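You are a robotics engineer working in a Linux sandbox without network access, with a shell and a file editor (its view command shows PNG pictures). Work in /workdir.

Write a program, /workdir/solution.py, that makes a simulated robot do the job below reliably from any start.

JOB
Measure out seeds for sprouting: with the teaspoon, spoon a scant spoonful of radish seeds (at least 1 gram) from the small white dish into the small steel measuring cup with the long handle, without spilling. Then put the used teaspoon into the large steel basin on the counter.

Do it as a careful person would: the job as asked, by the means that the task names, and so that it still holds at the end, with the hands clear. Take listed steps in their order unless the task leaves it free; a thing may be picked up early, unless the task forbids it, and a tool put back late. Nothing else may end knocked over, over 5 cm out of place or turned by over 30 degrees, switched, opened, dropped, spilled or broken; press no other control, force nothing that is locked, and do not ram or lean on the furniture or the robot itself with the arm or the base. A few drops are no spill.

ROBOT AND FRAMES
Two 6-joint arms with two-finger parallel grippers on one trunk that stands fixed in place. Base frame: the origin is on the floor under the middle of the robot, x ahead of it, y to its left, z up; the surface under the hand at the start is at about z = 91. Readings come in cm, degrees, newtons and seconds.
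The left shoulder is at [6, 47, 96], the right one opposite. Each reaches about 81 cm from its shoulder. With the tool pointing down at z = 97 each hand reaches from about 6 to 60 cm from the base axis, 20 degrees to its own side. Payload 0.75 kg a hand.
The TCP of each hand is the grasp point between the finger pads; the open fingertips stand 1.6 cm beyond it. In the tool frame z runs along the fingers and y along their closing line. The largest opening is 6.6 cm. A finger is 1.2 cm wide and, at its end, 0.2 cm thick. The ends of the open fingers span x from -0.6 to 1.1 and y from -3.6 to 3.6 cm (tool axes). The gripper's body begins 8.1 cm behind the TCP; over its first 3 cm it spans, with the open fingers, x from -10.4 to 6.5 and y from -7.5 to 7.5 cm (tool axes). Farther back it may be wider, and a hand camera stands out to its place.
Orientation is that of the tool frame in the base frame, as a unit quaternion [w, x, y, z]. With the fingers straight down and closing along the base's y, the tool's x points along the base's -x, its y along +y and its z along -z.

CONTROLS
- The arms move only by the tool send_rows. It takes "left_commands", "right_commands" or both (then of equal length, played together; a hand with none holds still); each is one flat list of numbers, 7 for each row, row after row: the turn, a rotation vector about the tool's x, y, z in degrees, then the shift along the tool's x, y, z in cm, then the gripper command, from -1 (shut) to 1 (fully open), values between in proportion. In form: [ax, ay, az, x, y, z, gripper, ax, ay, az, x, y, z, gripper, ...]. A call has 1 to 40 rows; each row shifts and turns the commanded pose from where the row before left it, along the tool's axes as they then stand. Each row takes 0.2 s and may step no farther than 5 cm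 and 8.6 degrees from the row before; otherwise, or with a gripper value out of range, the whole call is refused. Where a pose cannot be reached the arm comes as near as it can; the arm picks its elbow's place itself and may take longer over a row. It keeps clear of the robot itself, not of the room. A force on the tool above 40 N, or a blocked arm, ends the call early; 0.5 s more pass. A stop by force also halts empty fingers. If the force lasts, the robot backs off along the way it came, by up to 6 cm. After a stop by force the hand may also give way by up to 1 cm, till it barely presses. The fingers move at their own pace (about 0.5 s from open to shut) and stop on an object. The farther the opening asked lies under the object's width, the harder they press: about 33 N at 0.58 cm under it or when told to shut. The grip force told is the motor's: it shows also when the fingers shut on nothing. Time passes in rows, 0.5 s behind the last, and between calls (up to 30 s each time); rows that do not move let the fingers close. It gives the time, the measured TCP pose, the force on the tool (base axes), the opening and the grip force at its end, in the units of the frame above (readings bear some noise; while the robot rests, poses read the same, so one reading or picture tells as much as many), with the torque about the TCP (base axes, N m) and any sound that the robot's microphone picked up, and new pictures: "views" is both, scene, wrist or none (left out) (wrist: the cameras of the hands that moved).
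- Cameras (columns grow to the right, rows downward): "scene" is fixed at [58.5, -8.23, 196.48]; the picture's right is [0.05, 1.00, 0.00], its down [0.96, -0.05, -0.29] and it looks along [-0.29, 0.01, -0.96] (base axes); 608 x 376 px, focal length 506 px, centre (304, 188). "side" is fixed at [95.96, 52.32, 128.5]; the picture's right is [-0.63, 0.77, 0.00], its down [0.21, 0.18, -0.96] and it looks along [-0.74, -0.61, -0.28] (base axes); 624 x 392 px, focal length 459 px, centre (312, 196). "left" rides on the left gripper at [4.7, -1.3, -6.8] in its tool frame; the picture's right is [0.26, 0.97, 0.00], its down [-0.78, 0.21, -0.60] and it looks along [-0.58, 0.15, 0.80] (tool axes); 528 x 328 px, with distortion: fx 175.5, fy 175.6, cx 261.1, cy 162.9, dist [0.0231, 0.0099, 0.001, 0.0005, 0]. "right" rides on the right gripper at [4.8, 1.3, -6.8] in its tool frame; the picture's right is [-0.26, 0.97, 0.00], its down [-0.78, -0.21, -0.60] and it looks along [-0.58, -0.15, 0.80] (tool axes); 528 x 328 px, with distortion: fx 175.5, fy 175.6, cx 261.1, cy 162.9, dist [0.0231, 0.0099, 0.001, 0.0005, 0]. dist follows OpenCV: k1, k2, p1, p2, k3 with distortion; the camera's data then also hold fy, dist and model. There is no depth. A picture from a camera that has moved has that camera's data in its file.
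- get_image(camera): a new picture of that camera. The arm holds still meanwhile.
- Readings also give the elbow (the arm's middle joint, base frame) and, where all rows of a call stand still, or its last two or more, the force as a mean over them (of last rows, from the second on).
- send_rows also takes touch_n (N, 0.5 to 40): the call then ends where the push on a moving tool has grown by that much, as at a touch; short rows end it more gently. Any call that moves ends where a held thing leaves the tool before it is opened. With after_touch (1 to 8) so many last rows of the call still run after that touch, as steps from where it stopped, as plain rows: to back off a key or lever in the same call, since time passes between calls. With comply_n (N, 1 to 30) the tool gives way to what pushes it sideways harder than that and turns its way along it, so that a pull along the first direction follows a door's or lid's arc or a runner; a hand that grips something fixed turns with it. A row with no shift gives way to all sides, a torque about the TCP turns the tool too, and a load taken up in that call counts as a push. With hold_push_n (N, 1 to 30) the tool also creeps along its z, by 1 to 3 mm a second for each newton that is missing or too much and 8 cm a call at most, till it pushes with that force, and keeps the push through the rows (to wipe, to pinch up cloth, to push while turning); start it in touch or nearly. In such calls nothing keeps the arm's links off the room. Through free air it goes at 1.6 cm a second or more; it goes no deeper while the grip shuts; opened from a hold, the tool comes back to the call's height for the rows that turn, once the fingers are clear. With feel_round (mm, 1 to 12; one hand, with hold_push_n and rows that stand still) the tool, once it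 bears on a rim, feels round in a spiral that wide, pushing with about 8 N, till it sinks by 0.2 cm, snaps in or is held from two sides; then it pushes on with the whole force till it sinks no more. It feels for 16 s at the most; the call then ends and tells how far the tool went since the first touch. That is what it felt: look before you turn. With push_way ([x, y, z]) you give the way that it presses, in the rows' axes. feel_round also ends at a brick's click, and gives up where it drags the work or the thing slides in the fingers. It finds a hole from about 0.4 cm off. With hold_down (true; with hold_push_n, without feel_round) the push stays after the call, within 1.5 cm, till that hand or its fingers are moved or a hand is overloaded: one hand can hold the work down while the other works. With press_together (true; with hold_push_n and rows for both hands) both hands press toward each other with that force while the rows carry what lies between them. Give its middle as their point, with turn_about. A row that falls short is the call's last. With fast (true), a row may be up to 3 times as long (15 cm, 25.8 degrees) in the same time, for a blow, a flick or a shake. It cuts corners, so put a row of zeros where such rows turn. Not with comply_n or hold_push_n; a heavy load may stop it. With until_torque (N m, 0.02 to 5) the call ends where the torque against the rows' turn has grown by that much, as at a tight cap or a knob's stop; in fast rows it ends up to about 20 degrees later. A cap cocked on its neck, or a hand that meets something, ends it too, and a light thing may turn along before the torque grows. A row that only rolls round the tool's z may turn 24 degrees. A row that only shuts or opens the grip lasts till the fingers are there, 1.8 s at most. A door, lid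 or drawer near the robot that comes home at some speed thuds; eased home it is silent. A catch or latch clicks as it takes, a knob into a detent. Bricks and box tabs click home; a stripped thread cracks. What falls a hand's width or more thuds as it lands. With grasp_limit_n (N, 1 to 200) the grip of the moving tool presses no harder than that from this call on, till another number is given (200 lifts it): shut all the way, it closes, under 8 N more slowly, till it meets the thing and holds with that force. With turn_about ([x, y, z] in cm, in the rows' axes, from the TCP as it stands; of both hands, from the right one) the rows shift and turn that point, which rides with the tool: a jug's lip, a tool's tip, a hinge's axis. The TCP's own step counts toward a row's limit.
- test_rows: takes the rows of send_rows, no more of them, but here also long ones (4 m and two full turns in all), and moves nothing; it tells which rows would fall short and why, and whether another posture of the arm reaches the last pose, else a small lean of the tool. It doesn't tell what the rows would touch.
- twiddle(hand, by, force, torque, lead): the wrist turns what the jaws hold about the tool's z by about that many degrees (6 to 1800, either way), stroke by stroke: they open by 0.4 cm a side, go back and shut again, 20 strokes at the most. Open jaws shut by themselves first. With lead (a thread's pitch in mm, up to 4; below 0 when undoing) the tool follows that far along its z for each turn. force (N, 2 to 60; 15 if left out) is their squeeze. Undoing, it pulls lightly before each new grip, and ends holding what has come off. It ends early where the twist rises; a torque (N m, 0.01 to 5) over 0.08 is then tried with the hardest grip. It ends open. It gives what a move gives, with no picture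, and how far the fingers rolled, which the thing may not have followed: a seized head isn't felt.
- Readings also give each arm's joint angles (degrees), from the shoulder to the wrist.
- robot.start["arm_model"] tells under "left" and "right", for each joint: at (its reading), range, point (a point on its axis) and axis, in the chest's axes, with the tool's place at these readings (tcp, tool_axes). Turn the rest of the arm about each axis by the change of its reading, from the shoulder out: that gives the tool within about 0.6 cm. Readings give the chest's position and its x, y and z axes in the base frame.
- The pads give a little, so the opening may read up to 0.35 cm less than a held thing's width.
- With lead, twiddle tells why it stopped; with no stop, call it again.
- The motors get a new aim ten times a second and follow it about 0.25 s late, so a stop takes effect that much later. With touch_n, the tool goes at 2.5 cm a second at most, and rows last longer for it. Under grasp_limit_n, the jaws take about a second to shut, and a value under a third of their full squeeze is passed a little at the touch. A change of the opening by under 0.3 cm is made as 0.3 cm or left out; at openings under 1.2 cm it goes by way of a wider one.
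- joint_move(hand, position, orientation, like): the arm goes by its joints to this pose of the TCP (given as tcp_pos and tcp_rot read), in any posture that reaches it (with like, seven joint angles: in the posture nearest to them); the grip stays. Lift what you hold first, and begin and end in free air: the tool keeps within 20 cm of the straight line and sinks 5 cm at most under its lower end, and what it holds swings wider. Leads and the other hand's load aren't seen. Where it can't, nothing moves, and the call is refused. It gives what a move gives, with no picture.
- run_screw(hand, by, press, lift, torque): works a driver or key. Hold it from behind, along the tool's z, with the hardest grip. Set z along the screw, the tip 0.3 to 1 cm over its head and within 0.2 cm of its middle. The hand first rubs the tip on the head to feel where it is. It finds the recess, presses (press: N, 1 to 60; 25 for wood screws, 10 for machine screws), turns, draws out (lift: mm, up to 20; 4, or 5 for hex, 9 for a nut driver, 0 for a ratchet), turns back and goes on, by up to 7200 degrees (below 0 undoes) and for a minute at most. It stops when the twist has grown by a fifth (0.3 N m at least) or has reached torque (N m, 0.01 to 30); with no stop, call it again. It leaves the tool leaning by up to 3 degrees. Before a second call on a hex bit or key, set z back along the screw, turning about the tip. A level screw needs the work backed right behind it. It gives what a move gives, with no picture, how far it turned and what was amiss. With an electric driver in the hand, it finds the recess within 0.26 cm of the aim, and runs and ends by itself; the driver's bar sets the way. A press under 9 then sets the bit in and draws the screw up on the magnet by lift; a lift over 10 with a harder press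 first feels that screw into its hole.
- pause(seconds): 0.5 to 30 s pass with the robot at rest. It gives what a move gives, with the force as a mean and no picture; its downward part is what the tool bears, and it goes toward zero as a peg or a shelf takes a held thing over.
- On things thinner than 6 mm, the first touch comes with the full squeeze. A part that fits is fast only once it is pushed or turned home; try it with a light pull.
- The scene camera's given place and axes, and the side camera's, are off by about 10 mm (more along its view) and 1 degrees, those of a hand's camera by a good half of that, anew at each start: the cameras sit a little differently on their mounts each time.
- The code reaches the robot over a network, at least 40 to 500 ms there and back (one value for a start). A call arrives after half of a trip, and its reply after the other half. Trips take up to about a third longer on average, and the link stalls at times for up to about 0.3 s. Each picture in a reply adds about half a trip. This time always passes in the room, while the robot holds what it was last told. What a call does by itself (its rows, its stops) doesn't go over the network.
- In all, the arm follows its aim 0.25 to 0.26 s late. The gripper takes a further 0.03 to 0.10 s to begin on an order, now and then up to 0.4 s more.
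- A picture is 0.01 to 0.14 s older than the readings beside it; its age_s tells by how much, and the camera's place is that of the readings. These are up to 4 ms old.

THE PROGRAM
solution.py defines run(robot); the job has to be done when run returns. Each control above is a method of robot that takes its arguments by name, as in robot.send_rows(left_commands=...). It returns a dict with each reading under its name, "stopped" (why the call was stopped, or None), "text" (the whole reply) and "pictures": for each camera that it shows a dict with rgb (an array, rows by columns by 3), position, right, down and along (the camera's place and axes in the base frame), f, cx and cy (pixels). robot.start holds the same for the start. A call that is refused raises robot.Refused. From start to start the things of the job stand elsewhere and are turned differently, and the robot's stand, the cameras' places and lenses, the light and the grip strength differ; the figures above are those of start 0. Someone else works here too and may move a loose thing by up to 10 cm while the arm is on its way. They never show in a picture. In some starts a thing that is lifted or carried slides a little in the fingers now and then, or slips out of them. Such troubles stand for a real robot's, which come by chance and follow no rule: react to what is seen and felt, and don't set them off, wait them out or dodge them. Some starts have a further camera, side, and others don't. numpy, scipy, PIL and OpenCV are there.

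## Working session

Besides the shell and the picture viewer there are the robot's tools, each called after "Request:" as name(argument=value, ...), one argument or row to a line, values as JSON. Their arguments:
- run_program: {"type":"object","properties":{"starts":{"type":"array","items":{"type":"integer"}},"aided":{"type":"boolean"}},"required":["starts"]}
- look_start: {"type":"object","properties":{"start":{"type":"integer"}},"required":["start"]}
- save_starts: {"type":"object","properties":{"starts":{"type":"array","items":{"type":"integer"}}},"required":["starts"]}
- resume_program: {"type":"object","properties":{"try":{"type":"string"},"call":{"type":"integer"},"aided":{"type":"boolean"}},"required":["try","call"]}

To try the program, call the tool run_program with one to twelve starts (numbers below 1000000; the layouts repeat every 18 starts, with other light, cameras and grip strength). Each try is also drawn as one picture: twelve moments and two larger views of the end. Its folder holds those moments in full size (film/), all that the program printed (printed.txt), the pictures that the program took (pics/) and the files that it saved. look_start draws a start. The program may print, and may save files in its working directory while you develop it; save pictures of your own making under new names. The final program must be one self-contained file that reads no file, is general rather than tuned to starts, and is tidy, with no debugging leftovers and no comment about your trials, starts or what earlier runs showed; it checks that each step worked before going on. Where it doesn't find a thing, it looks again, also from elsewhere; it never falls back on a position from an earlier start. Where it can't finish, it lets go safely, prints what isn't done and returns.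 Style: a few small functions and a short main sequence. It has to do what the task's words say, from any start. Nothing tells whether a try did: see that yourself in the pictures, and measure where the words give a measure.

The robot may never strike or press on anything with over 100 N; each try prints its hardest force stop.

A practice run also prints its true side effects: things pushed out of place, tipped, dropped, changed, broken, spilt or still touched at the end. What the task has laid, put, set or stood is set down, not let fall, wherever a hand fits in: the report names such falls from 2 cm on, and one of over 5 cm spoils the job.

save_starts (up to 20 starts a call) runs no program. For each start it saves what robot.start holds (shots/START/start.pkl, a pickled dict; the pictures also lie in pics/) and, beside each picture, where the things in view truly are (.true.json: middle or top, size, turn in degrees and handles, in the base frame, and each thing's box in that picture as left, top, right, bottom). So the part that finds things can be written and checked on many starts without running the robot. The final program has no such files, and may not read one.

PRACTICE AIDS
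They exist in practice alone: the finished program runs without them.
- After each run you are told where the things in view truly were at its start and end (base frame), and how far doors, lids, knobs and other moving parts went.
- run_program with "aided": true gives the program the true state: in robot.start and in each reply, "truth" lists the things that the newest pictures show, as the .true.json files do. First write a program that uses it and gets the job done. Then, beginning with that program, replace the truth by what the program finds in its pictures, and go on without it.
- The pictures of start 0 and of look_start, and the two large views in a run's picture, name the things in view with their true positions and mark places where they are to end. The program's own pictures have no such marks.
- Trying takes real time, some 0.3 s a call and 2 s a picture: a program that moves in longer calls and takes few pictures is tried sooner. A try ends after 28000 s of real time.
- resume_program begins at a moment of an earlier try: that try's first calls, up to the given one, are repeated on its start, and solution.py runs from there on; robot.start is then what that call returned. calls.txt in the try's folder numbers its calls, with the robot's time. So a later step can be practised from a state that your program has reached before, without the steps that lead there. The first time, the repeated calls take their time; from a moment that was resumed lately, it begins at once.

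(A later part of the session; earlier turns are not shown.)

```bash
cd /workdir; cat > zoom.py <<'E'
import pickle,json,numpy as np,cv2
tiles=[]
for s in range(18):
    d=pickle.load(open(f'shots/{s}/start.pkl','rb'))
    im=d['pictures']['side']['rgb']
    print(s,d['pictures']['side']['position'],d['pictures']['side']['f'],d['pictures']['scene']['f'],d['pictures']['left']['f'],d['pictures']['left']['dist'],d['pictures']['left']['rgb'].shape)
    if s in(1,2,3,4,5,6):
        tiles.append(im)
M=np.vstack([np.hstack(tiles[i:i+2]) for i in (0,2,4)])
cv2.imwrite('pics/side.png',M[...,::-1])
E
python3 zoom.py
```

```text
0 [ 95.96  52.32 128.5 ] 458.6 505.5 175.5 [0.0231 0.0099 0.001  0.0005 0.    ] (328, 528, 3)
1 [ 78.02  70.88 131.16] 445.5 496.1 175.5 [0.0231 0.0099 0.001  0.0005 0.    ] (328, 528, 3)
2 [ 92.46  62.92 136.52] 432.4 506.2 175.5 [0.0231 0.0099 0.001  0.0005 0.    ] (328, 528, 3)
3 [ 99.01  56.67 124.59] 481.7 509.4 175.5 [0.0231 0.0099 0.001  0.0005 0.    ] (328, 528, 3)
4 [ 83.13 -75.44 145.78] 536.9 423.1 175.5 [0.0231 0.0099 0.001  0.0005 0.    ] (328, 528, 3)
5 [ 91.86  62.31 134.53] 452.8 512.1 175.5 [0.0231 0.0099 0.001  0.0005 0.    ] (328, 528, 3)
6 [ 42.66  78.98 125.65] 486.0 516.5 175.5 [0.0231 0.0099 0.001  0.0005 0.    ] (328, 528, 3)
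7 [103.72  60.96 132.51] 462.2 516.5 175.5 [0.0231 0.0099 0.001  0.0005 0.    ] (328, 528, 3)
8 [ 94.69 -63.48 140.56] 538.5 516.5 175.5 [0.0231 0.0099 0.001  0.0005 0.    ] (328, 528, 3)
9 [-39.8   34.51 135.87] 538.5 516.5 175.5 [0.0231 0.0099 0.001  0.0005 0.    ] (328, 528, 3)
10 [ 43.08  87.22 128.26] 467.4 489.1 175.5 [0.0231 0.0099 0.001  0.0005 0.    ] (328, 528, 3)
11 [ 97.69  47.53 147.51] 418.8 516.5 175.5 [0.0231 0.0099 0.001  0.0005 0.    ] (328, 528, 3)
12 [ 93.14  59.01 137.63] 440.7 498.7 175.5 [0.0231 0.0099 0.001  0.0005 0.    ] (328, 528, 3)
13 [-41.26  40.49 127.37] 538.5 510.9 175.5 [0.0231 0.0099 0.001  0.0005 0.    ] (328, 528, 3)
14 [ 42.45  82.32 131.42] 460.4 516.5 175.5 [0.0231 0.0099 0.001  0.0005 0.    ] (328, 528, 3)
15 [ 25.6   76.95 129.53] 538.5 516.5 175.5 [0.0231 0.0099 0.001  0.0005 0.    ] (328, 528, 3)
16 [ 86.7  -71.35 140.56] 538.5 505.4 175.5 [0.0231 0.0099 0.001  0.0005 0.    ] (328, 528, 3)
17 [-35.14  43.24 132.86] 530.6 516.5 175.5 [0.0231 0.0099 0.001  0.0005 0.    ] (328, 528, 3)
```

View /workdir/pics/side.png

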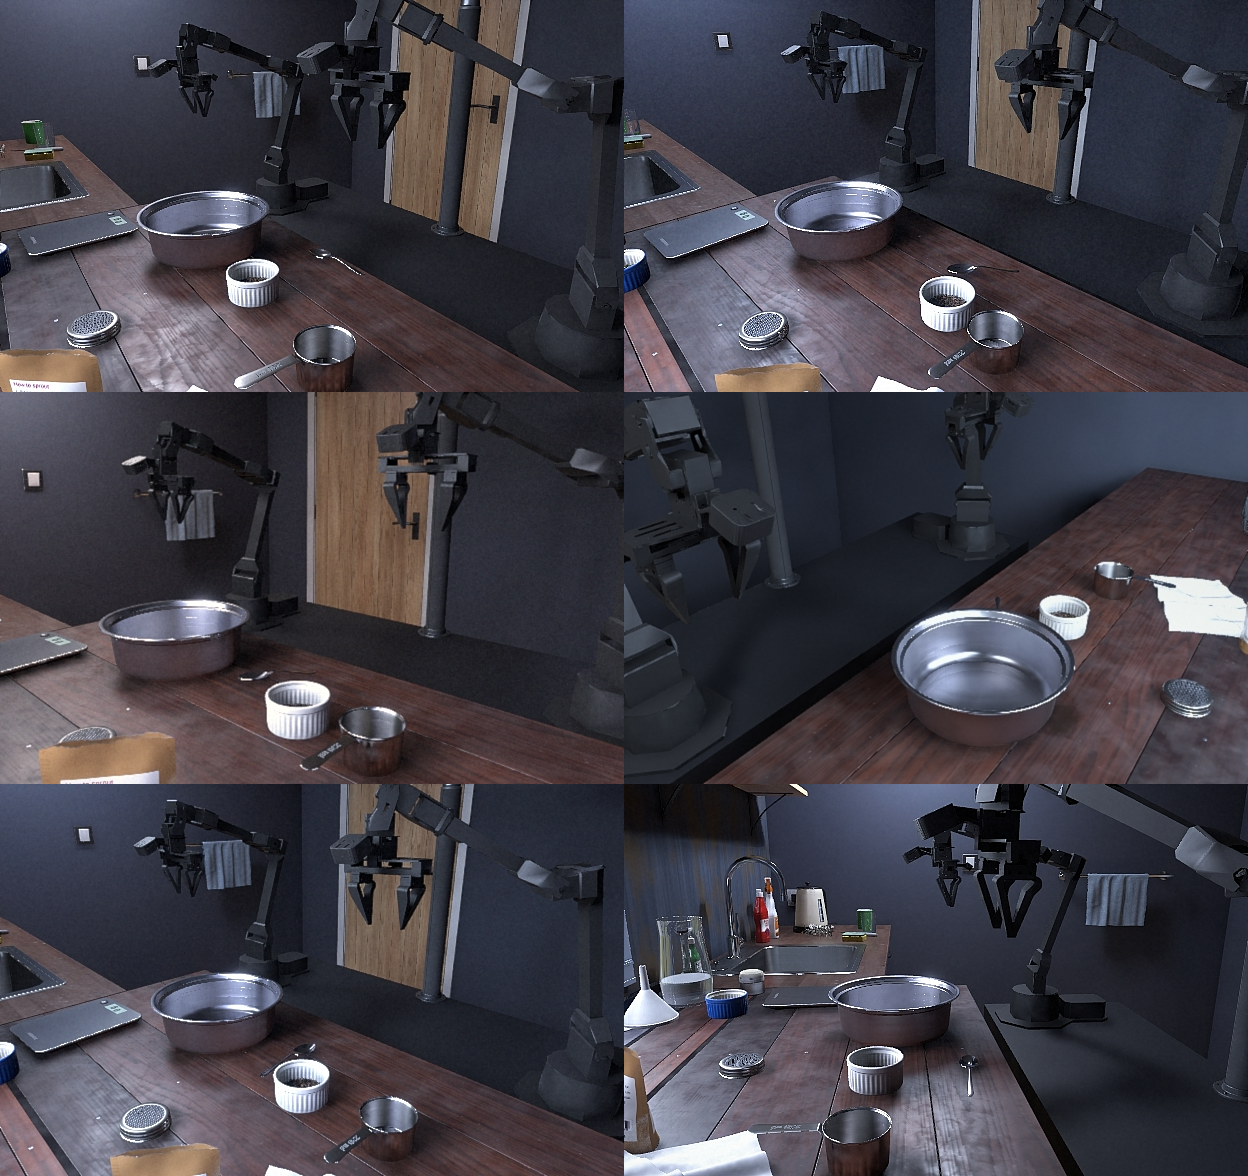

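```bash
mkdir -p /workdir/dev; cd /workdir/dev; cat > base.py <<'E'
import pickle
import numpy as np
import cv2
from scipy.spatial.transform import Rotation as Rot


def unit(v):
    v = np.asarray(v, float)
    return v / np.linalg.norm(v)


def pose(R, p):
    T = np.eye(4)
    T[:3, :3], T[:3, 3] = R, p
    return T


def turn(axis, deg):
    return Rot.from_rotvec(unit(axis) * np.radians(deg)).as_matrix()


def tool_rot(yaw, lean=0.0, roll=0.0):
    """Tool -x heads along yaw; lean swings the fingertips that way."""
    return turn([0, 0, 1], yaw) @ turn([1, 0, 0], roll) @ turn([0, 1, 0], -lean) @ np.diag([-1.0, 1, -1])


class Arm:
    def __init__(self, robot, side):
        self.robot, self.side = robot, side
        self.take(robot.start)
        self.cmd = self.at.copy()
        self.grip = 1.0
        self.log = []

    def take(self, r):
        self.r = r
        w, x, y, z = r[self.side + '_tcp_rot']
        self.at = pose(Rot.from_quat([x, y, z, w]).as_matrix(), r[self.side + '_tcp_pos'])
        self.width = r[self.side + '_grip_width']
        self.q = r[self.side + '_joint angles']
        return r

    def rows(self, goals, step, deg):
        out, cur = [], self.cmd
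        for G in goals:
            w = Rot.from_matrix(cur[:3, :3].T @ G[:3, :3]).as_rotvec()
            d = G[:3, 3] - cur[:3, 3]
            n = max(1, int(np.ceil(max(np.linalg.norm(d) / step, np.degrees(np.linalg.norm(w)) / deg))))
            out += [pose(cur[:3, :3] @ Rot.from_rotvec(w * k / n).as_matrix(), cur[:3, 3] + d * k / n) for k in range(1, n + 1)]
            cur = G
        return out

    def move(self, goals, step=3.0, deg=7.0, grip=None, views=None, tag='', **kw):
        if isinstance(goals, np.ndarray):
            goals = [goals]
        if grip is not None:
            self.grip = grip
        P = self.rows(goals, step, deg)
        for i in range(0, len(P), 40):
            flat = []
            for T in P[i:i + 40]:
                D = np.linalg.inv(self.cmd) @ T
                flat += [*np.degrees(Rot.from_matrix(D[:3, :3]).as_rotvec()), *D[:3, 3], self.grip]
                self.cmd = T
            a = dict(kw)
            if views and i + 40 >= len(P):
                a['views'] = views
            r = self.take(self.robot.send_rows(**{self.side + '_commands': [float(v) for v in flat]}, **a))
            e = np.degrees(Rot.from_matrix(self.at[:3, :3] @ self.cmd[:3, :3].T).as_rotvec())
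            print(tag, 't', r['time'], 'cmd', self.cmd[:3, 3].round(2), 'err', (self.at - self.cmd)[:3, 3].round(2), e.round(1), 'w', self.width, 'F', r[self.side + '_contact_force'], 'q', self.q, r['stopped'])
            self.log.append(dict(tag=tag, cmd=self.cmd.copy(), r=r))
            if r['stopped']:
                break
        return r
E
cat > e1.py <<'E'

def run(robot):
    L = Arm(robot, 'left')
    T = {t['name']: t for t in robot.start['truth']} if isinstance(robot.start['truth'], list) else {t['name']: t for t in robot.start['truth']['things']}
    d = np.array(T['radish seed dish']['centre']); s = np.array(T['teaspoon']['centre']); yaw = T['teaspoon']['yaw']
    r = L.move(L.cmd, grip=-1, views='wrist', tag='shut')
    print(r['text'])
    L.move(L.cmd, grip=1, tag='same')
    L.move(L.cmd, grip=1, tag='same')
    L.move(pose(tool_rot(-30), [d[0], d[1], 108]), views='both', tag='a')
    L.move(pose(tool_rot(-30), [d[0], d[1], 100]), views='wrist', tag='b')
    L.move(pose(tool_rot(-30, 25), [d[0], d[1], 101]), views='wrist', tag='c')
    L.move(pose(tool_rot(30, 0), [d[0], d[1], 104]), views='wrist', tag='d')
    L.move(pose(tool_rot(yaw, 0), [s[0], s[1], 104]), views='wrist', tag='e')
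    L.move(pose(tool_rot(yaw, 0), [s[0], s[1], 96]), views='both', tag='f')
    L.move(pose(tool_rot(yaw-90, 0), [s[0], s[1], 96]), views='wrist', tag='g')
    L.move(pose(tool_rot(yaw-90, 35), [s[0]-2.5, s[1]+1.5, 95.5]), views='both', tag='h')
    L.move(pose(tool_rot(0, 0), [46,28, 110]), views='wrist', tag='i')
    L.move(pose(tool_rot(0, 0), [46,28, 101]), views='wrist', tag='j')
    pickle.dump(L.log, open('log.pkl', 'wb'))
E
cat base.py e1.py > ../solution.py
```

```text
(no output)
```

Request:
run_program(
  starts=[0],
  aided=true,
)

```text
start 0: the program ran to its end; ended at 24 s after 13 calls; force stops 0; side effects: none; picture: runs/002_start0/film.png
truly, at the start (base frame, cm): teaspoon middle [30.3, 8.4, 91.7], turned 60.0 degrees; radish seed dish middle [43.9, 13.3, 93.3], turned -117.0 degrees; measuring cup middle [52.2, 28.0, 93.6], turned 0.0 degrees; basin top [44.4, -14.9, 91.4], turned 1.0 degrees; kitchen scale tare button middle [56.8, -47.1, 92.9], slid to -0.0 (shut 0.0, open 0.2); steel basin middle [44.4, -14.9, 95.4], turned 1.0 degrees; kitchen scale middle [65.0, -41.0, 91.9], turned -86.0 degrees; seed cupboard drawer middle [47.8, -31.4, 78.0], slid to 0.0 (shut 0.0, open 47.5)
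truly, at the end (base frame, cm): teaspoon middle [30.3, 8.4, 91.7], turned 60.0 degrees; radish seed dish middle [43.9, 13.3, 93.3], turned -117.0 degrees; measuring cup middle [52.2, 28.0, 93.6], turned 0.0 degrees; basin top [44.4, -14.9, 91.4], turned 1.0 degrees; rag middle [66.8, 33.2, 91.5], its own corners [[52.5, 40.9, 91.1], [62.4, 19.5, 91.1], [77.5, 23.9, 92.4], [58.6, 38.1, 91.4]], 61% lying open; radish seed pouch middle [77.0, 21.4, 97.3]; kitchen scale tare button middle [56.8, -47.1, 92.9], slid to -0.0 (shut 0.0, open 0.2); mesh lid middle [70.0, 0.0, 91.9], turned -90.0 degrees; steel basin middle [44.4, -14.9, 95.4], turned 1.0 degrees; kitchen scale middle [65.0, -41.0, 91.9], turned -86.0 degrees; mason jar middle [90.0, 24.4, 99.6], turned -88.0 degrees; seed cupboard drawer middle [47.8, -31.4, 78.0], slid to 0.0 (shut 0.0, open 47.5)
truly, parts that move: kitchen scale tare button slides from 0 (shut) to 2 (open) mm: -0 at the start, -0 to -0 on the way, -0 at the end; seed cupboard drawer slides from 0 (shut) to 475 (open) mm: 0 at the start, 0 to 0 on the way, 0 at the end; right crockery cupboard door turns from 0 (shut) to 108 (open) degrees: 0 at the start, 0 to 0 on the way, 0 at the end
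orce: [-0.75, 1.05, -1.34]
left_ft_torque: [0.19, 0.24, -0.03]
left_grip_width: 0.0
left_gripper_force: 26.2
left_joint angles: [49.1, 4.2, 0.0, 59.8, 0.1, 116.5, 49.0]
left_elbow: [11.3, 40.81, 125.49]
right_tcp_pos: [30.01, -47.01, 115.86]
right_tcp_rot: [-0.003, -0.002, 1.0, -0.001]
right_contact_force: [-0.4, -0.7, -1.3]
right_mean force: [-0.34, -0.14, -1.81]
right_ft_torque: [0.08, -0.31, 0.03]
right_grip_width: 6.59
right_gripper_force: 0.0
right_joint angles: [0.0, -19.3, 0.0, 90.7, -0.1, 108.9, -0.2]
right_elbow: [1.7, -46.98, 126.29]
left joints allow a turn about the tool's z of: [220.0, -120.0]
chest position: [-0.01, 0.0, 96.0]
chest axes: [[1.0, 0.0, 0.0], [0.0, 1.0, 0.0], [0.0, 0.0, 1.0]]
same t 2.3 cmd [ 28.85  20.58 118.63] err [-0.04  0.04  0.04] [-0.1  0.1  0. ] w 6.56 F [-4.9, 4.4, -8.4] q [49.0, 4.2, 0.0, 59.8, 0.3, 116.7, 49.0] None
same t 3.1 cmd [ 28.85  20.58 118.63] err [-0.03  0.03  0.05] [-0.1  0.1  0. ] w 6.56 F [-4.4, 5.1, -7.9] q [49.0, 4.2, 0.0, 59.8, 0.3, 116.7, 49.0] None
a t 5.3 cmd [ 43.9  13.3 108. ] err [ 0.03 -0.16  0.3 ] [-0.1 -0.1  0.5] w 6.56 F [-17.0, 15.6, -10.7] q [41.7, 39.7, 0.0, 24.7, 0.0, 115.5, 12.1] None
b t 6.7 cmd [ 43.9  13.3 100. ] err [ 0.08 -0.2  -1.61] [1.3 1.4 0.2] w 6.56 F [20.2, -19.2, 4.8] q [41.7, 33.7, 0.0, 55.0, 0.0, 93.3, 11.9] None
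c t 8.3 cmd [ 43.9  13.3 101. ] err [ 0.24 -0.11 -1.32] [0.9 1.7 0.2] w 6.56 F [14.4, -12.3, 2.4] q [43.6, 15.6, 0.0, 84.5, -6.2, 57.6, 16.0] None
d t 11.2 cmd [ 43.9  13.3 104. ] err [-0.09 -0.06  0.21] [-0.1 -0.3 -0.2] w 6.56 F [-19.5, 16.1, -10.7] q [41.8, 32.8, 0.0, 45.3, 0.0, 101.7, 71.5] None
e t 13.1 cmd [ 30.3   8.4 104. ] err [ 0.25 -0.04 -1.24] [ 1.3  0.7 -0.1] w 6.56 F [12.1, -19.1, 4.8] q [57.6, 21.0, 0.0, 67.4, 0.0, 93.0, 117.4] None
f t 14.5 cmd [30.3  8.4 96. ] err [ 0.03 -0.14  0.19] [-0.2 -0.1  0. ] w 6.56 F [3.1, -4.7, 3.9] q [57.9, 20.8, 0.0, 80.4, 0.0, 78.6, 117.8] None
g t 17.9 cmd [30.3  8.4 96. ] err [ 0.02 -0.05  0.05] [-0.1 -0.2  0.5] w 6.56 F [-2.2, 2.1, -0.6] q [57.9, 20.8, 0.0, 80.6, -0.1, 78.5, 28.3] None
h t 19.7 cmd [27.8  9.9 95.5] err [ 0.23  0.07 -0.78] [1.1 0.4 0.5] w 6.56 F [5.1, -14.1, -1.7] q [68.9, 3.2, 0.0, 115.4, -34.7, 39.6, 62.1] None
i t 22.5 cmd [ 46.  28. 110.] err [-0.19 -0.04  0.18] [-0.5 -0.2  0.2] w 6.56 F [-15.3, 6.9, -9.5] q [25.4, 18.0, 0.0, 57.6, 0.4, 104.1, 25.6] None
j t 23.8 cmd [ 46.  28. 101.] err [ 0.1  -0.08 -0.94] [0.2 1.5 0.2] w 6.56 F [18.7, -8.8, 2.8] q [25.2, 18.2, 0.0, 76.8, 0.5, 86.5, 25.4] None
```

```bash
cd /workdir; ls runs/002_start0 runs/002_start0/pics runs/002_start0/film; cat runs/002_start0/calls.txt | cut -c1-200 | head -5; head -12 runs/002_start0/printed.txt; cat > dev/mont.py <<'E'
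import sys,cv2,numpy as np,os
def mont(ims,out,cols=2,scale=1.0,labels=None):
    ims=[cv2.resize(i,None,fx=scale,fy=scale,interpolation=cv2.INTER_CUBIC if scale>1 else cv2.INTER_AREA) if scale!=1 else i.copy() for i in ims]
    ims=[i if i.ndim==3 else cv2.cvtColor(i,cv2.COLOR_GRAY2BGR) for i in ims]
    H=max(i.shape[0] for i in ims);W=max(i.shape[1] for i in ims)
    rows=-(-len(ims)//cols)
    M=np.zeros((rows*H,cols*W,3),np.uint8)
    for j,i in enumerate(ims):
        i=np.ascontiguousarray(i)
        if labels: cv2.putText(i,str(labels[j]),(3,12),0,0.45,(0,255,255),1)
        M[j//cols*H:j//cols*H+i.shape[0],j%cols*W:j%cols*W+i.shape[1]]=i
    cv2.imwrite(out,M)
if __name__=='__main__':
    out,cols,scale=sys.argv[1],int(sys.argv[2]),float(sys.argv[3])
    mont([cv2.imread(f) for f in sys.argv[4:]],out,cols,scale,[os.path.basename(f)[:-4] for f in sys.argv[4:]])
E
python3 dev/mont.py pics/m.png 3 1 runs/002_start0/pics/*left.png
```

```text
runs/002_start0:
calls.txt
film
film.png
log.pkl
pics
printed.txt
solution.py

runs/002_start0/film:
00_0s.png
01_0s.png
02_5s.png
03_5s.png
04_11s.png
05_11s.png
06_14s.png
07_14s.png
08_20s.png
09_20s.png
10_24s.png
11_24s.png

runs/002_start0/pics:
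000_left.json
000_left.png
000_right.json
000_right.png
000_scene.json
000_scene.png
000_side.json
000_side.png
001_left.json
001_left.png
004_left.json
004_left.png
004_scene.json
004_scene.png
005_left.json
005_left.png
006_left.json
006_left.png
007_left.json
007_left.png
009_left.json
009_left.png
010_left.json
010_left.png
010_scene.json
010_scene.png
011_left.json
011_left.png
012_left.json
012_left.png
012_scene.json
012_scene.png
013_left.json
013_left.png
014_left.json
014_left.png
1 1.0 s send_rows
2 2.3 s send_rows
3 3.1 s send_rows
4 5.3 s send_rows
5 6.7 s send_rows
shut t 1.0 cmd [ 28.85  20.58 118.63] err [ 0.01 -0.01  0.01] [-0.1  0.   0. ] w 0.0 F [2.3, -2.8, 4.2] q [49.1, 4.2, 0.0, 59.8, 0.1, 116.5, 49.0] None
time: 1.0
left_tcp_pos: [28.86, 20.57, 118.64]
left_tcp_rot: [-0.004, 0.001, 1.0, 0.003]
left_contact_force: [2.3, -2.8, 4.2]
left_mean force: [-0.75, 1.05, -1.34]
left_ft_torque: [0.19, 0.24, -0.03]
left_grip_width: 0.0
left_gripper_force: 26.2
left_joint angles: [49.1, 4.2, 0.0, 59.8, 0.1, 116.5, 49.0]
left_elbow: [11.3, 40.81, 125.49]
right_tcp_pos: [30.01, -47.01, 115.86]
```

View /workdir/pics/m.png

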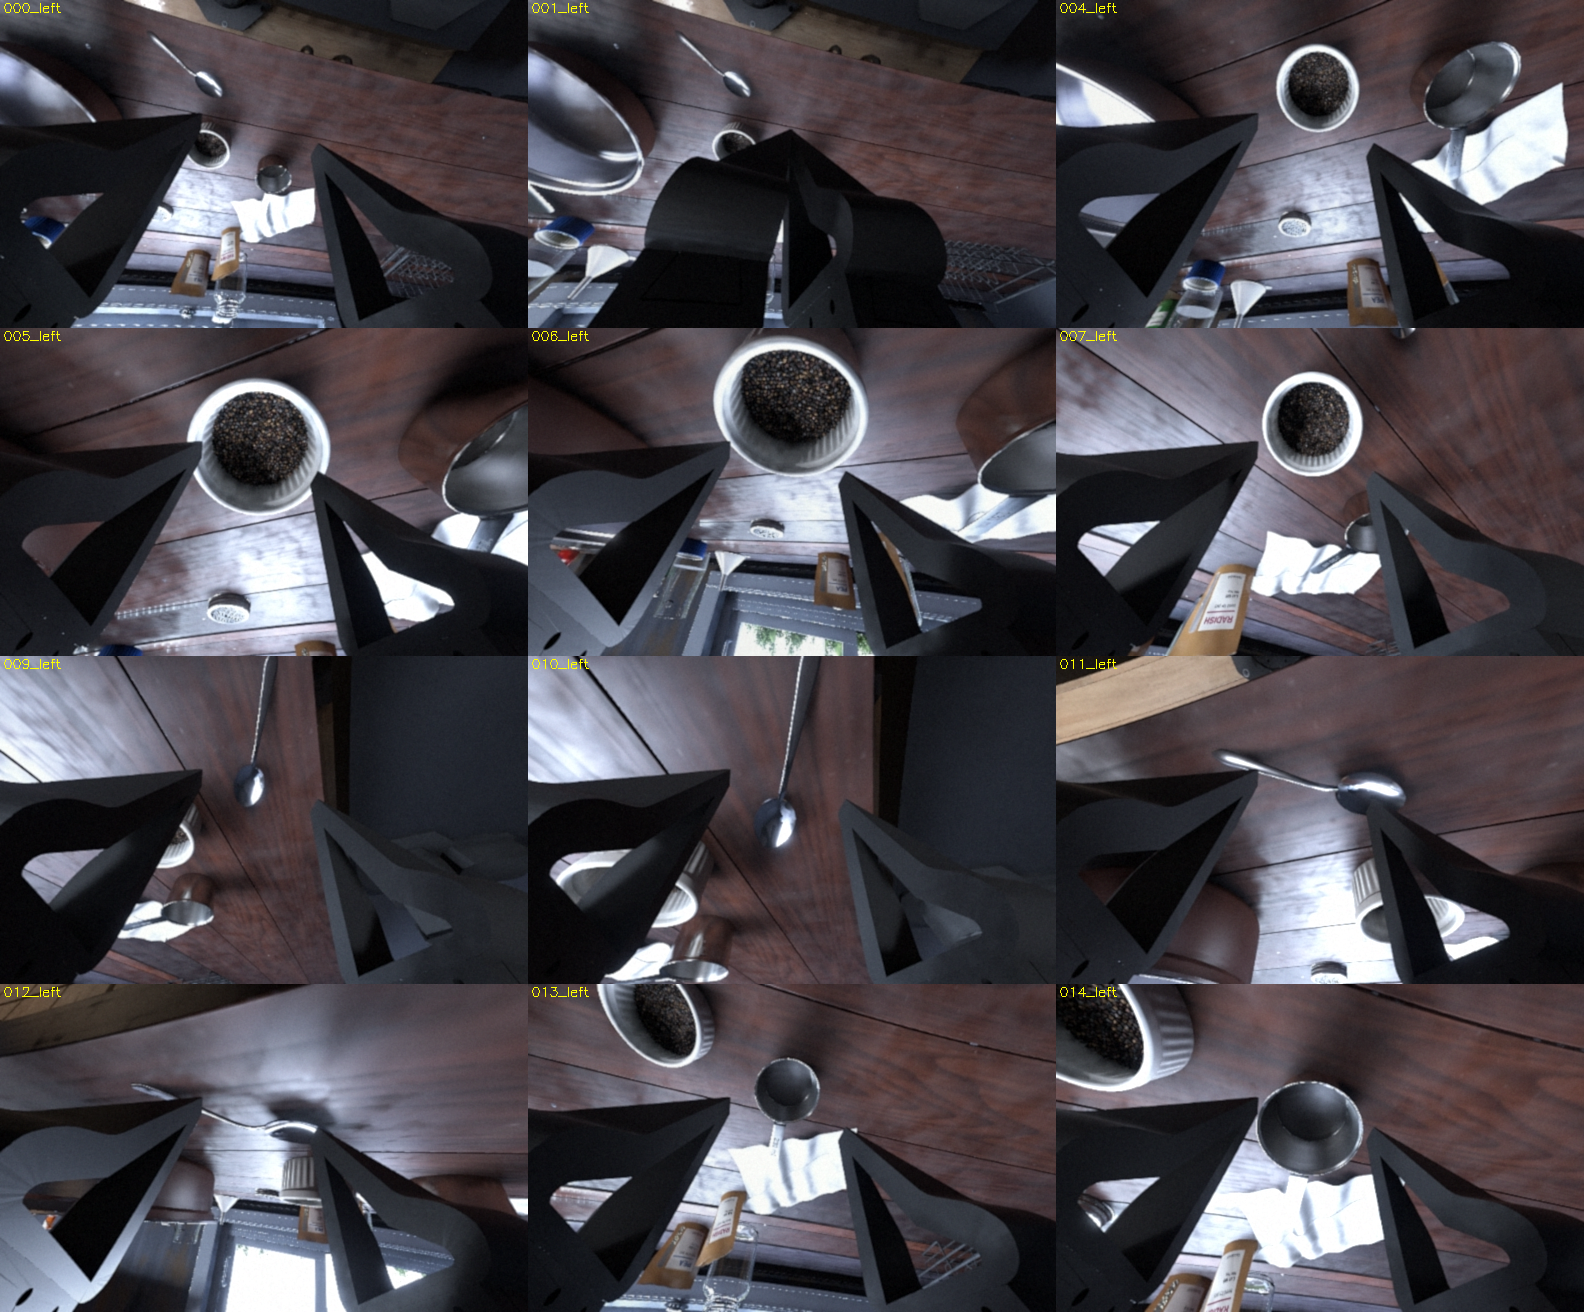

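```bash
cd /workdir/dev; cat > e2.py <<'E'

def run(robot):
    L = Arm(robot, 'left')
    R = tool_rot(-45, 20)
    def go(x, y, z, tag, **kw): L.move(pose(R, [x, y, z]), tag=tag, **kw)
    go(38, 18, 112, 'go')
    for i in range(2): go(38, 18, 112, 'hold')
    for z in (111, 110, 109, 108): go(38, 18, z, 'dn1')
    for i in range(2): go(38, 18, 108, 'hold')
    for z in (108.3, 108.6, 108.9, 109.2, 110, 111, 112): go(38, 18, z, 'up')
    go(38, 18, 104, 'dnfast')
    for i in range(3): go(38, 18, 104, 'hold')
    go(38, 18, 112, 'upfast')
    for i in range(2): go(38, 18, 112, 'hold')
    go(38, 18, 104, 'dnslow', step=0.4)
    for i in range(2): go(38, 18, 104, 'hold')
    go(38, 18, 112, 'upslow', step=0.4)
    for i in range(2): go(38, 18, 112, 'hold')
    for z in (111.7, 111.4, 111.1, 110.8, 110.5): go(38, 18, z, 'dn.3')
    for y in (18.3, 18.6, 18.9, 19.2, 18.9, 18.6, 18.3, 18): go(20+y, y, 110.5, 'side')
    for y in (18.3, 18.6, 18.9, 19.2, 18.9, 18.6, 18.3, 18): go(56-y, y, 110.5, 'rad')
    for a in (21, 22, 23, 24, 23, 22, 21, 20): L.move(pose(tool_rot(-45, a), [38, 18, 110.5]), tag='lean')
    pickle.dump((robot.start['arm_model'], L.log), open('log.pkl', 'wb'))
E
cat base.py e2.py > ../solution.py
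cat > kin.py <<'E'
import numpy as np
from scipy.spatial.transform import Rotation as Rot
from base import *
J6=[0,1,3,4,5,6]
class Kin:
    def __init__(s,m,chest=(0,0,96)):
        s.at=np.array(m['at'])[J6]; s.pt=np.array(m['point'])[J6]+chest; s.ax=np.array([unit(m['axis'][j]) for j in J6])
        s.rng=np.array(m['range'])[J6]
        s.T0=pose(Rot.from_matrix(np.array(m['tool_axes']).T).as_matrix(),np.array(m['tcp'])+chest)
    def fk(s,q,jac=False):
        T=np.eye(4);A=[];P=[]
        for a,p,d in zip(s.ax,s.pt,np.asarray(q)-s.at):
            A.append(T[:3,:3]@a);P.append(T[:3,:3]@p+T[:3,3])
            R=turn(a,d);T=T@pose(R,p-R@p)
        T=T@s.T0
        if jac:
            A=np.array(A);return T,np.vstack([np.cross(A,T[:3,3]-np.array(P)).T,A.T])
        return T
    def ik(s,G,q):
        q=np.array(q,float)
        for i in range(30):
            T,J=s.fk(q,True)
            e=np.r_[G[:3,3]-T[:3,3],Rot.from_matrix(G[:3,:3]@T[:3,:3].T).as_rotvec()]
            q+=np.degrees(np.linalg.solve(J.T@J+1e-6*np.eye(6),J.T@e))
            if abs(e).max()<1e-5:break
        return q
E
cat > an2.py <<'E'
import sys,pickle;from kin import *
np.set_printoptions(precision=2,suppress=True,linewidth=200)
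m,log=pickle.load(open(sys.argv[1],'rb'));K=Kin(m['left'])
for e in log:
    r=e['r'];q=np.array(r['left_joint angles'])[J6];qc=K.ik(e['cmd'],q)
    print(e['tag'].ljust(7),r['time'],'qc',qc.round(1),'dq',(q-qc).round(1),'e',r['left_tcp_pos']-e['cmd'][:3,3])
E
```

```text
(no output)
```

```bash
cd /workdir/dev; sed -i 's/^            print(tag/            if VERB: print(tag/; s/^import cv2/import cv2\nVERB = False/' base.py; cat base.py e2.py > ../solution.py
```

```text
(no output)
```

Request:
run_program(
  starts=[0],
  aided=true,
)

```text
start 0: the program ran to its end; ended at 59 s after 58 calls; force stops 0; side effects: none; picture: runs/003_start0/film.png
truly, at the start (base frame, cm): teaspoon middle [30.3, 8.4, 91.7], turned 60.0 degrees; radish seed dish middle [43.9, 13.3, 93.3], turned -117.0 degrees; measuring cup middle [52.2, 28.0, 93.6], turned 0.0 degrees; basin top [44.4, -14.9, 91.4], turned 1.0 degrees; kitchen scale tare button middle [56.8, -47.1, 92.9], slid to -0.0 (shut 0.0, open 0.2); steel basin middle [44.4, -14.9, 95.4], turned 1.0 degrees; kitchen scale middle [65.0, -41.0, 91.9], turned -86.0 degrees; seed cupboard drawer middle [47.8, -31.4, 78.0], slid to 0.0 (shut 0.0, open 47.5)
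truly, at the end (base frame, cm): teaspoon middle [30.3, 8.4, 91.7], turned 60.0 degrees; radish seed dish middle [43.9, 13.3, 93.3], turned -117.0 degrees; measuring cup middle [52.2, 28.0, 93.6], turned 0.0 degrees; basin top [44.4, -14.9, 91.4], turned 1.0 degrees; kitchen scale tare button middle [56.8, -47.1, 92.9], slid to -0.0 (shut 0.0, open 0.2); rag middle [66.8, 33.2, 91.5], its own corners [[52.5, 40.9, 91.1], [62.4, 19.5, 91.1], [77.5, 23.9, 92.4], [58.6, 38.1, 91.4]], 61% lying open; steel basin middle [44.4, -14.9, 95.4], turned 1.0 degrees; mesh lid middle [70.0, 0.0, 91.9], turned -90.0 degrees; radish seed pouch middle [77.0, 21.4, 97.3]; kitchen scale middle [65.0, -41.0, 91.9], turned -86.0 degrees; seed cupboard drawer middle [47.8, -31.4, 78.0], slid to 0.0 (shut 0.0, open 47.5)
truly, parts that move: kitchen scale tare button slides from 0 (shut) to 2 (open) mm: -0 at the start, -0 to -0 on the way, -0 at the end; seed cupboard drawer slides from 0 (shut) to 475 (open) mm: 0 at the start, 0 to 0 on the way, 0 at the end
```

```bash
cd /workdir/dev; python3 an2.py $(ls -d ../runs/*|tail -1)/log.pkl
```

```text
go      2.2 qc [41.7  1.6 78.9  1.2 79.6 -3.4] dq [0.  0.8 0.  0.1 0.2 0.2] e [ 0.05 -0.18 -0.65]
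hold    3.0 qc [41.7  1.6 78.9  1.2 79.6 -3.4] dq [0.  0.8 0.1 0.2 0.  0.1] e [ 0.07 -0.19 -0.68]
hold    4.2 qc [41.7  1.6 78.9  1.2 79.6 -3.4] dq [0.  0.8 0.1 0.2 0.  0.1] e [ 0.07 -0.18 -0.68]
dn1     5.0 qc [41.7  1.3 81.2  1.2 77.6 -3.4] dq [ 0.   1.1 -0.4  0.2  0.2  0.1] e [ 0.15 -0.25 -0.63]
dn1     5.8 qc [41.7  1.1 83.4  1.2 75.6 -3.5] dq [0.  1.  0.  0.2 0.2 0.1] e [ 0.1  -0.2  -0.79]
dn1     6.7 qc [41.7  0.9 85.5  1.2 73.7 -3.5] dq [-0.2  1.1 -0.2  0.3  0.2 -0.1] e [ 0.18 -0.14 -0.7 ]
dn1     7.5 qc [41.7  0.8 87.5  1.2 71.7 -3.6] dq [-0.2  1.2 -0.3  0.3  0.3 -0. ] e [ 0.22 -0.15 -0.66]
hold    8.4 qc [41.7  0.8 87.5  1.2 71.7 -3.6] dq [-0.2  1.1 -0.2  0.3  0.2 -0. ] e [ 0.21 -0.15 -0.69]
hold    9.2 qc [41.7  0.8 87.5  1.2 71.7 -3.6] dq [-0.2  1.1 -0.2  0.3  0.2 -0. ] e [ 0.2  -0.14 -0.69]
up      10.1 qc [41.7  0.8 86.9  1.2 72.3 -3.6] dq [-0.2  1.1  0.4  0.3 -0.3 -0. ] e [ 0.17 -0.11 -1.  ]
up      10.9 qc [41.7  0.9 86.3  1.2 72.9 -3.5] dq [-0.2  1.   0.6  0.3 -0.3 -0.1] e [ 0.13 -0.07 -1.06]
up      11.8 qc [41.7  0.9 85.7  1.2 73.5 -3.5] dq [-0.2  1.   0.6  0.3 -0.3 -0.1] e [ 0.09 -0.06 -1.07]
up      12.6 qc [41.7  0.9 85.1  1.2 74.1 -3.5] dq [-0.2  0.9  0.6  0.3 -0.3 -0.1] e [ 0.08 -0.05 -1.06]
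up      13.4 qc [41.7  1.1 83.4  1.2 75.6 -3.5] dq [-0.2  0.7  0.9  0.3 -0.5 -0.2] e [ 0.08 -0.03 -1.07]
up      14.3 qc [41.7  1.3 81.2  1.2 77.6 -3.4] dq [-0.2  0.5  0.9  0.3 -0.5 -0.3] e [ 0.08 -0.02 -0.9 ]
up      15.1 qc [41.7  1.6 78.9  1.2 79.6 -3.4] dq [-0.3  0.2  0.7  0.3 -0.4 -0.3] e [ 0.03  0.02 -0.59]
dnfast  16.4 qc [41.7  1.1 94.8  1.3 64.1 -3.7] dq [-0.2  0.7 -0.6  0.1  0.5  0. ] e [ 0.19 -0.09 -0.12]
hold    17.2 qc [41.7  1.1 94.8  1.3 64.1 -3.7] dq [-0.2  0.7 -0.5  0.1  0.4  0. ] e [ 0.17 -0.1  -0.2 ]
hold    18.1 qc [41.7  1.1 94.8  1.3 64.1 -3.7] dq [-0.2  0.7 -0.4  0.1  0.3  0. ] e [ 0.16 -0.09 -0.21]
hold    18.9 qc [41.7  1.1 94.8  1.3 64.1 -3.7] dq [-0.2  0.7 -0.4  0.1  0.3  0. ] e [ 0.16 -0.09 -0.22]
upfast  20.2 qc [41.7  1.6 78.9  1.2 79.6 -3.4] dq [-0.1  0.2  0.8  0.2 -0.5 -0.2] e [ 0.02  0.   -0.57]
hold    21.0 qc [41.7  1.6 78.9  1.2 79.6 -3.4] dq [-0.1  0.2  0.6  0.2 -0.3 -0.2] e [ 0.01  0.   -0.46]
hold    21.9 qc [41.7  1.6 78.9  1.2 79.6 -3.4] dq [-0.1  0.2  0.5  0.1 -0.3 -0.2] e [ 0.01 -0.01 -0.43]
dnslow  26.5 qc [41.7  1.1 94.8  1.3 64.1 -3.7] dq [-0.1  0.6  0.1  0.  -0.  -0.1] e [ 0.06 -0.01 -0.48]
hold    27.4 qc [41.7  1.1 94.8  1.3 64.1 -3.7] dq [-0.1  0.6  0.2  0.  -0.  -0.1] e [ 0.05  0.   -0.5 ]
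hold    28.3 qc [41.7  1.1 94.8  1.3 64.1 -3.7] dq [-0.1  0.6  0.2  0.  -0.  -0.1] e [ 0.05  0.01 -0.5 ]
upslow  32.9 qc [41.7  1.6 78.9  1.2 79.6 -3.4] dq [-0.2  0.   0.7  0.2 -0.4 -0.3] e [ 0.    0.03 -0.38]
hold    33.8 qc [41.7  1.6 78.9  1.2 79.6 -3.4] dq [-0.2  0.   0.6  0.2 -0.4 -0.3] e [ 0.    0.03 -0.35]
hold    34.6 qc [41.7  1.6 78.9  1.2 79.6 -3.4] dq [-0.2  0.   0.6  0.2 -0.4 -0.3] e [ 0.01  0.02 -0.33]
dn.3    35.5 qc [41.7  1.5 79.6  1.2 79.  -3.4] dq [-0.2  0.1 -0.1  0.2  0.1 -0.3] e [ 0.04  0.01 -0.02]
dn.3    36.3 qc [41.7  1.4 80.3  1.2 78.4 -3.4] dq [-0.2  0.2 -0.1  0.2  0.  -0.3] e [ 0.06 -0.02 -0.11]
dn.3    37.2 qc [41.7  1.3 81.   1.2 77.8 -3.4] dq [-0.2  0.3 -0.3  0.2  0.2 -0.3] e [ 0.08 -0.04 -0.05]
dn.3    38.0 qc [41.7  1.2 81.6  1.2 77.2 -3.4] dq [-0.2  0.4 -0.3  0.2  0.1 -0.3] e [ 0.12 -0.06 -0.06]
dn.3    38.9 qc [41.7  1.2 82.3  1.2 76.6 -3.5] dq [-0.2  0.4 -0.4  0.2  0.2 -0.2] e [ 0.13 -0.06 -0.08]
side    39.8 qc [41.   1.2 82.2  1.4 76.6 -4.1] dq [ 0.1  0.4 -0.2 -0.   0.1  0. ] e [ 0.02 -0.14 -0.14]
side    40.6 qc [40.3  1.3 82.2  1.6 76.7 -4.8] dq [ 0.1  0.3 -0.1  0.1  0.   0. ] e [ 0.03 -0.08 -0.14]
side    41.4 qc [39.7  1.4 82.1  1.9 76.7 -5.5] dq [0.  0.2 0.  0.  0.  0.1] e [ 0.01 -0.08 -0.15]
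side    42.3 qc [39.   1.4 82.   2.1 76.7 -6.2] dq [ 0.1  0.1  0.1 -0.  -0.   0.1] e [-0.06 -0.09 -0.17]
side    43.1 qc [39.7  1.4 82.1  1.9 76.7 -5.5] dq [-0.3  0.2  0.   0.2  0.  -0.3] e [ 0.1   0.04 -0.16]
side    44.0 qc [40.3  1.3 82.2  1.6 76.7 -4.8] dq [-0.2  0.3 -0.1  0.3  0.  -0.3] e [ 0.15  0.03 -0.17]
side    44.9 qc [41.   1.2 82.2  1.4 76.6 -4.1] dq [-0.2  0.3 -0.1  0.2  0.1 -0.4] e [ 0.11  0.   -0.16]
side    45.9 qc [41.7  1.2 82.3  1.2 76.6 -3.5] dq [-0.3  0.3 -0.2  0.2  0.1 -0.3] e [ 0.16  0.01 -0.17]
rad     46.7 qc [41.6  0.3 83.3  1.2 76.4 -3.5] dq [-0.2  1.2 -0.2  0.2  0.1 -0.3] e [ 0.29 -0.19 -0.74]
rad     47.5 qc [41.6 -0.5 84.3  1.2 76.3 -3.5] dq [-0.2  1.3 -0.4  0.2  0.1 -0.3] e [ 0.29 -0.21 -0.73]
rad     48.4 qc [41.5 -1.3 85.3  1.2 76.1 -3.6] dq [-0.1  1.3 -0.5  0.2  0.2 -0.1] e [ 0.3  -0.26 -0.69]
rad     49.2 qc [41.5 -2.1 86.2  1.2 76.  -3.6] dq [-0.1  1.2 -0.3  0.2  0.1 -0.1] e [ 0.24 -0.26 -0.72]
rad     50.1 qc [41.5 -1.3 85.3  1.2 76.1 -3.6] dq [-0.1  0.4  0.6  0.2 -0.  -0.1] e [-0.05  0.04 -0.68]
rad     50.9 qc [41.6 -0.5 84.3  1.2 76.3 -3.5] dq [-0.2 -0.4  0.7  0.2 -0.2 -0.2] e [-0.15  0.18 -0.1 ]
rad     51.8 qc [41.6  0.3 83.3  1.2 76.4 -3.5] dq [-0.1 -0.8  0.8  0.2 -0.2 -0.2] e [-0.24  0.26  0.19]
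rad     52.6 qc [41.7  1.2 82.3  1.2 76.6 -3.5] dq [-0.2 -0.9  0.7  0.2 -0.2 -0.2] e [-0.22  0.27  0.21]
lean    53.5 qc [41.6  0.5 83.4  1.2 75.2 -3.5] dq [-0.1 -0.1 -0.3  0.2  0.3 -0.2] e [-0.02  0.1   0.2 ]
lean    54.3 qc [41.6 -0.2 84.4  1.3 73.8 -3.6] dq [-0.1  0.6 -0.1  0.2  0.1 -0.1] e [ 0.11 -0.1  -0.31]
lean    55.1 qc [41.6 -0.8 85.4  1.4 72.5 -3.6] dq [-0.1  1.1 -0.3  0.1  0.2 -0.1] e [ 0.27 -0.22 -0.66]
lean    56.0 qc [41.5 -1.4 86.4  1.5 71.1 -3.7] dq [-0.   1.4 -0.4  0.2  0.4 -0. ] e [ 0.26 -0.24 -0.83]
lean    56.8 qc [41.6 -0.8 85.4  1.4 72.5 -3.6] dq [-0.2  0.6  0.8  0.2 -0.7 -0.1] e [ 0.14 -0.08 -0.9 ]
lean    57.7 qc [41.6 -0.2 84.4  1.3 73.8 -3.6] dq [-0.2 -0.   0.7  0.1 -0.5 -0.1] e [ 0.04  0.1  -0.38]
lean    58.5 qc [41.6  0.5 83.4  1.2 75.2 -3.5] dq [-0.1 -0.7  0.9  0.2 -0.7 -0.2] e [-0.08  0.19  0.  ]
lean    59.4 qc [41.7  1.2 82.3  1.2 76.6 -3.5] dq [-0.2 -0.8  0.7  0.2 -0.5 -0.2] e [-0.11  0.22  0.16]
```

```bash
cd /workdir; python3 -c "
import cv2,sys;sys.path.insert(0,'dev');from mont import mont
P='runs/002_start0/pics/'
a=cv2.imread(P+'012_left.png')[70:190,110:350];b=cv2.imread(P+'011_left.png')[60:180,140:380];c=cv2.rotate(cv2.imread(P+'010_left.png')[0:240,200:320],2);d=cv2.imread(P+'005_left.png')[60:180,140:380]
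mont([a,b,c,d],'pics/m.png',2,3)"
```

```text
(no output)
```

View /workdir/pics/m.png

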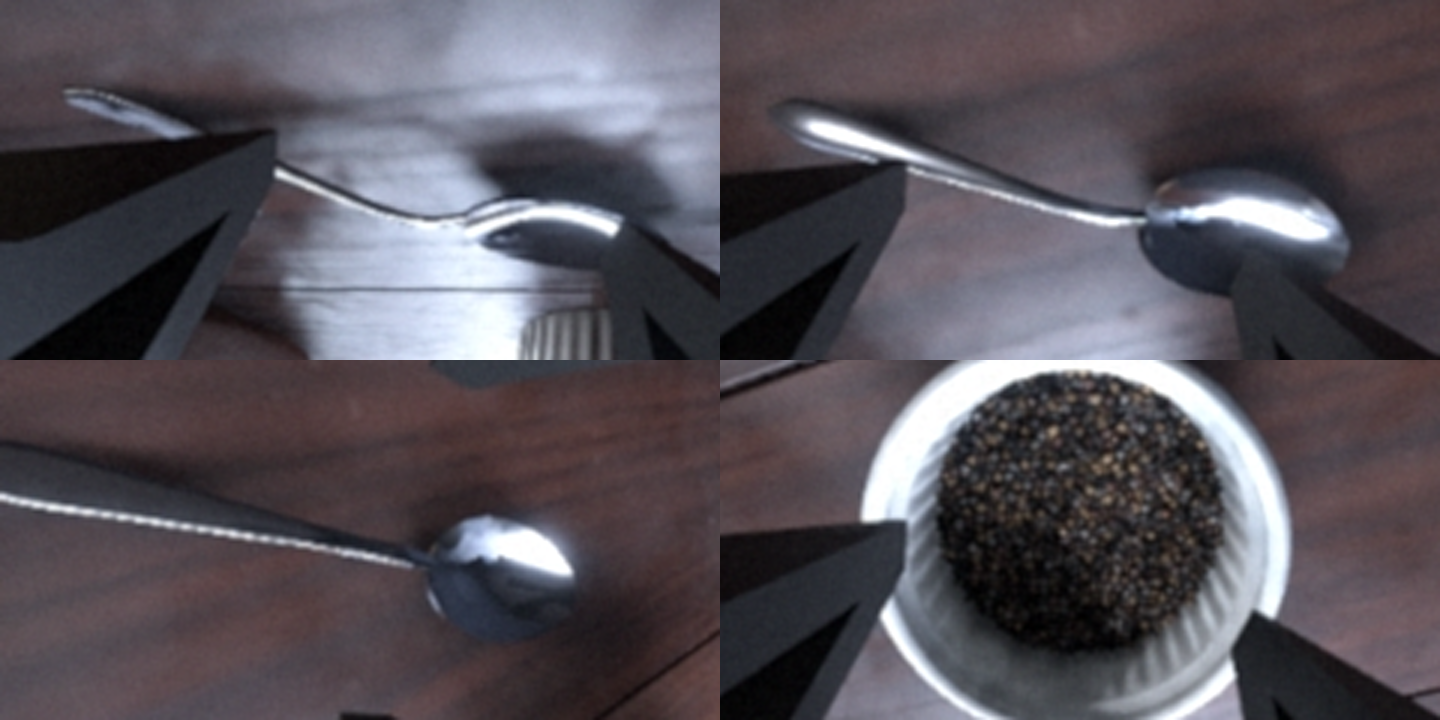

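```bash
cd /workdir/dev; cat > e3.py <<'E'

def run(robot):
    L = Arm(robot, 'left')
    K = Kin(robot.start['arm_model']['left'])
    T = {t['name']: t for t in robot.start['truth']}
    d = np.array(T['radish seed dish']['centre']); s = np.array(T['teaspoon']['centre']); c = np.array(T['measuring cup']['centre']) - [4.35, 0, 0]
    rng = np.random.default_rng(1)
    n = 0
    yaws = list(np.linspace(-10, 80, 8)) + list(np.linspace(60, -170, 24))
    for yaw in yaws:
        for k in range(200):
            w = rng.dirichlet([1, 1, 0.5]); p = w[0] * d + w[1] * s + w[2] * c
            lean = rng.uniform(-35, 30); roll = rng.uniform(-15, 15)
            p[2] = rng.uniform(104, 112)
            G = pose(tool_rot(yaw, lean, roll), p)
            if min((G @ [x, y, -8.1, 1])[2] for x in (-10.4, 6.5) for y in (-7.5, 7.5)) < 104: continue
            q = np.array(L.q)[J6]; ok = True
            for P in L.rows([G], 3, 7):
                q = K.ik(P, q)
                if abs(K.fk(q) - P).max() > 0.01 or (q < K.rng[:, 0] + 4).any() or (q > K.rng[:, 1] - 4).any() or abs(q[4]) < 15: ok = False; break
            if ok: break
        else: continue
        L.move([G, G], views='wrist', tag='c')
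    pickle.dump((robot.start, L.log), open('log.pkl', 'wb'))
E
(cat base.py; sed 1,3d kin.py; cat e3.py) > ../solution.py
```

```text
(no output)
```

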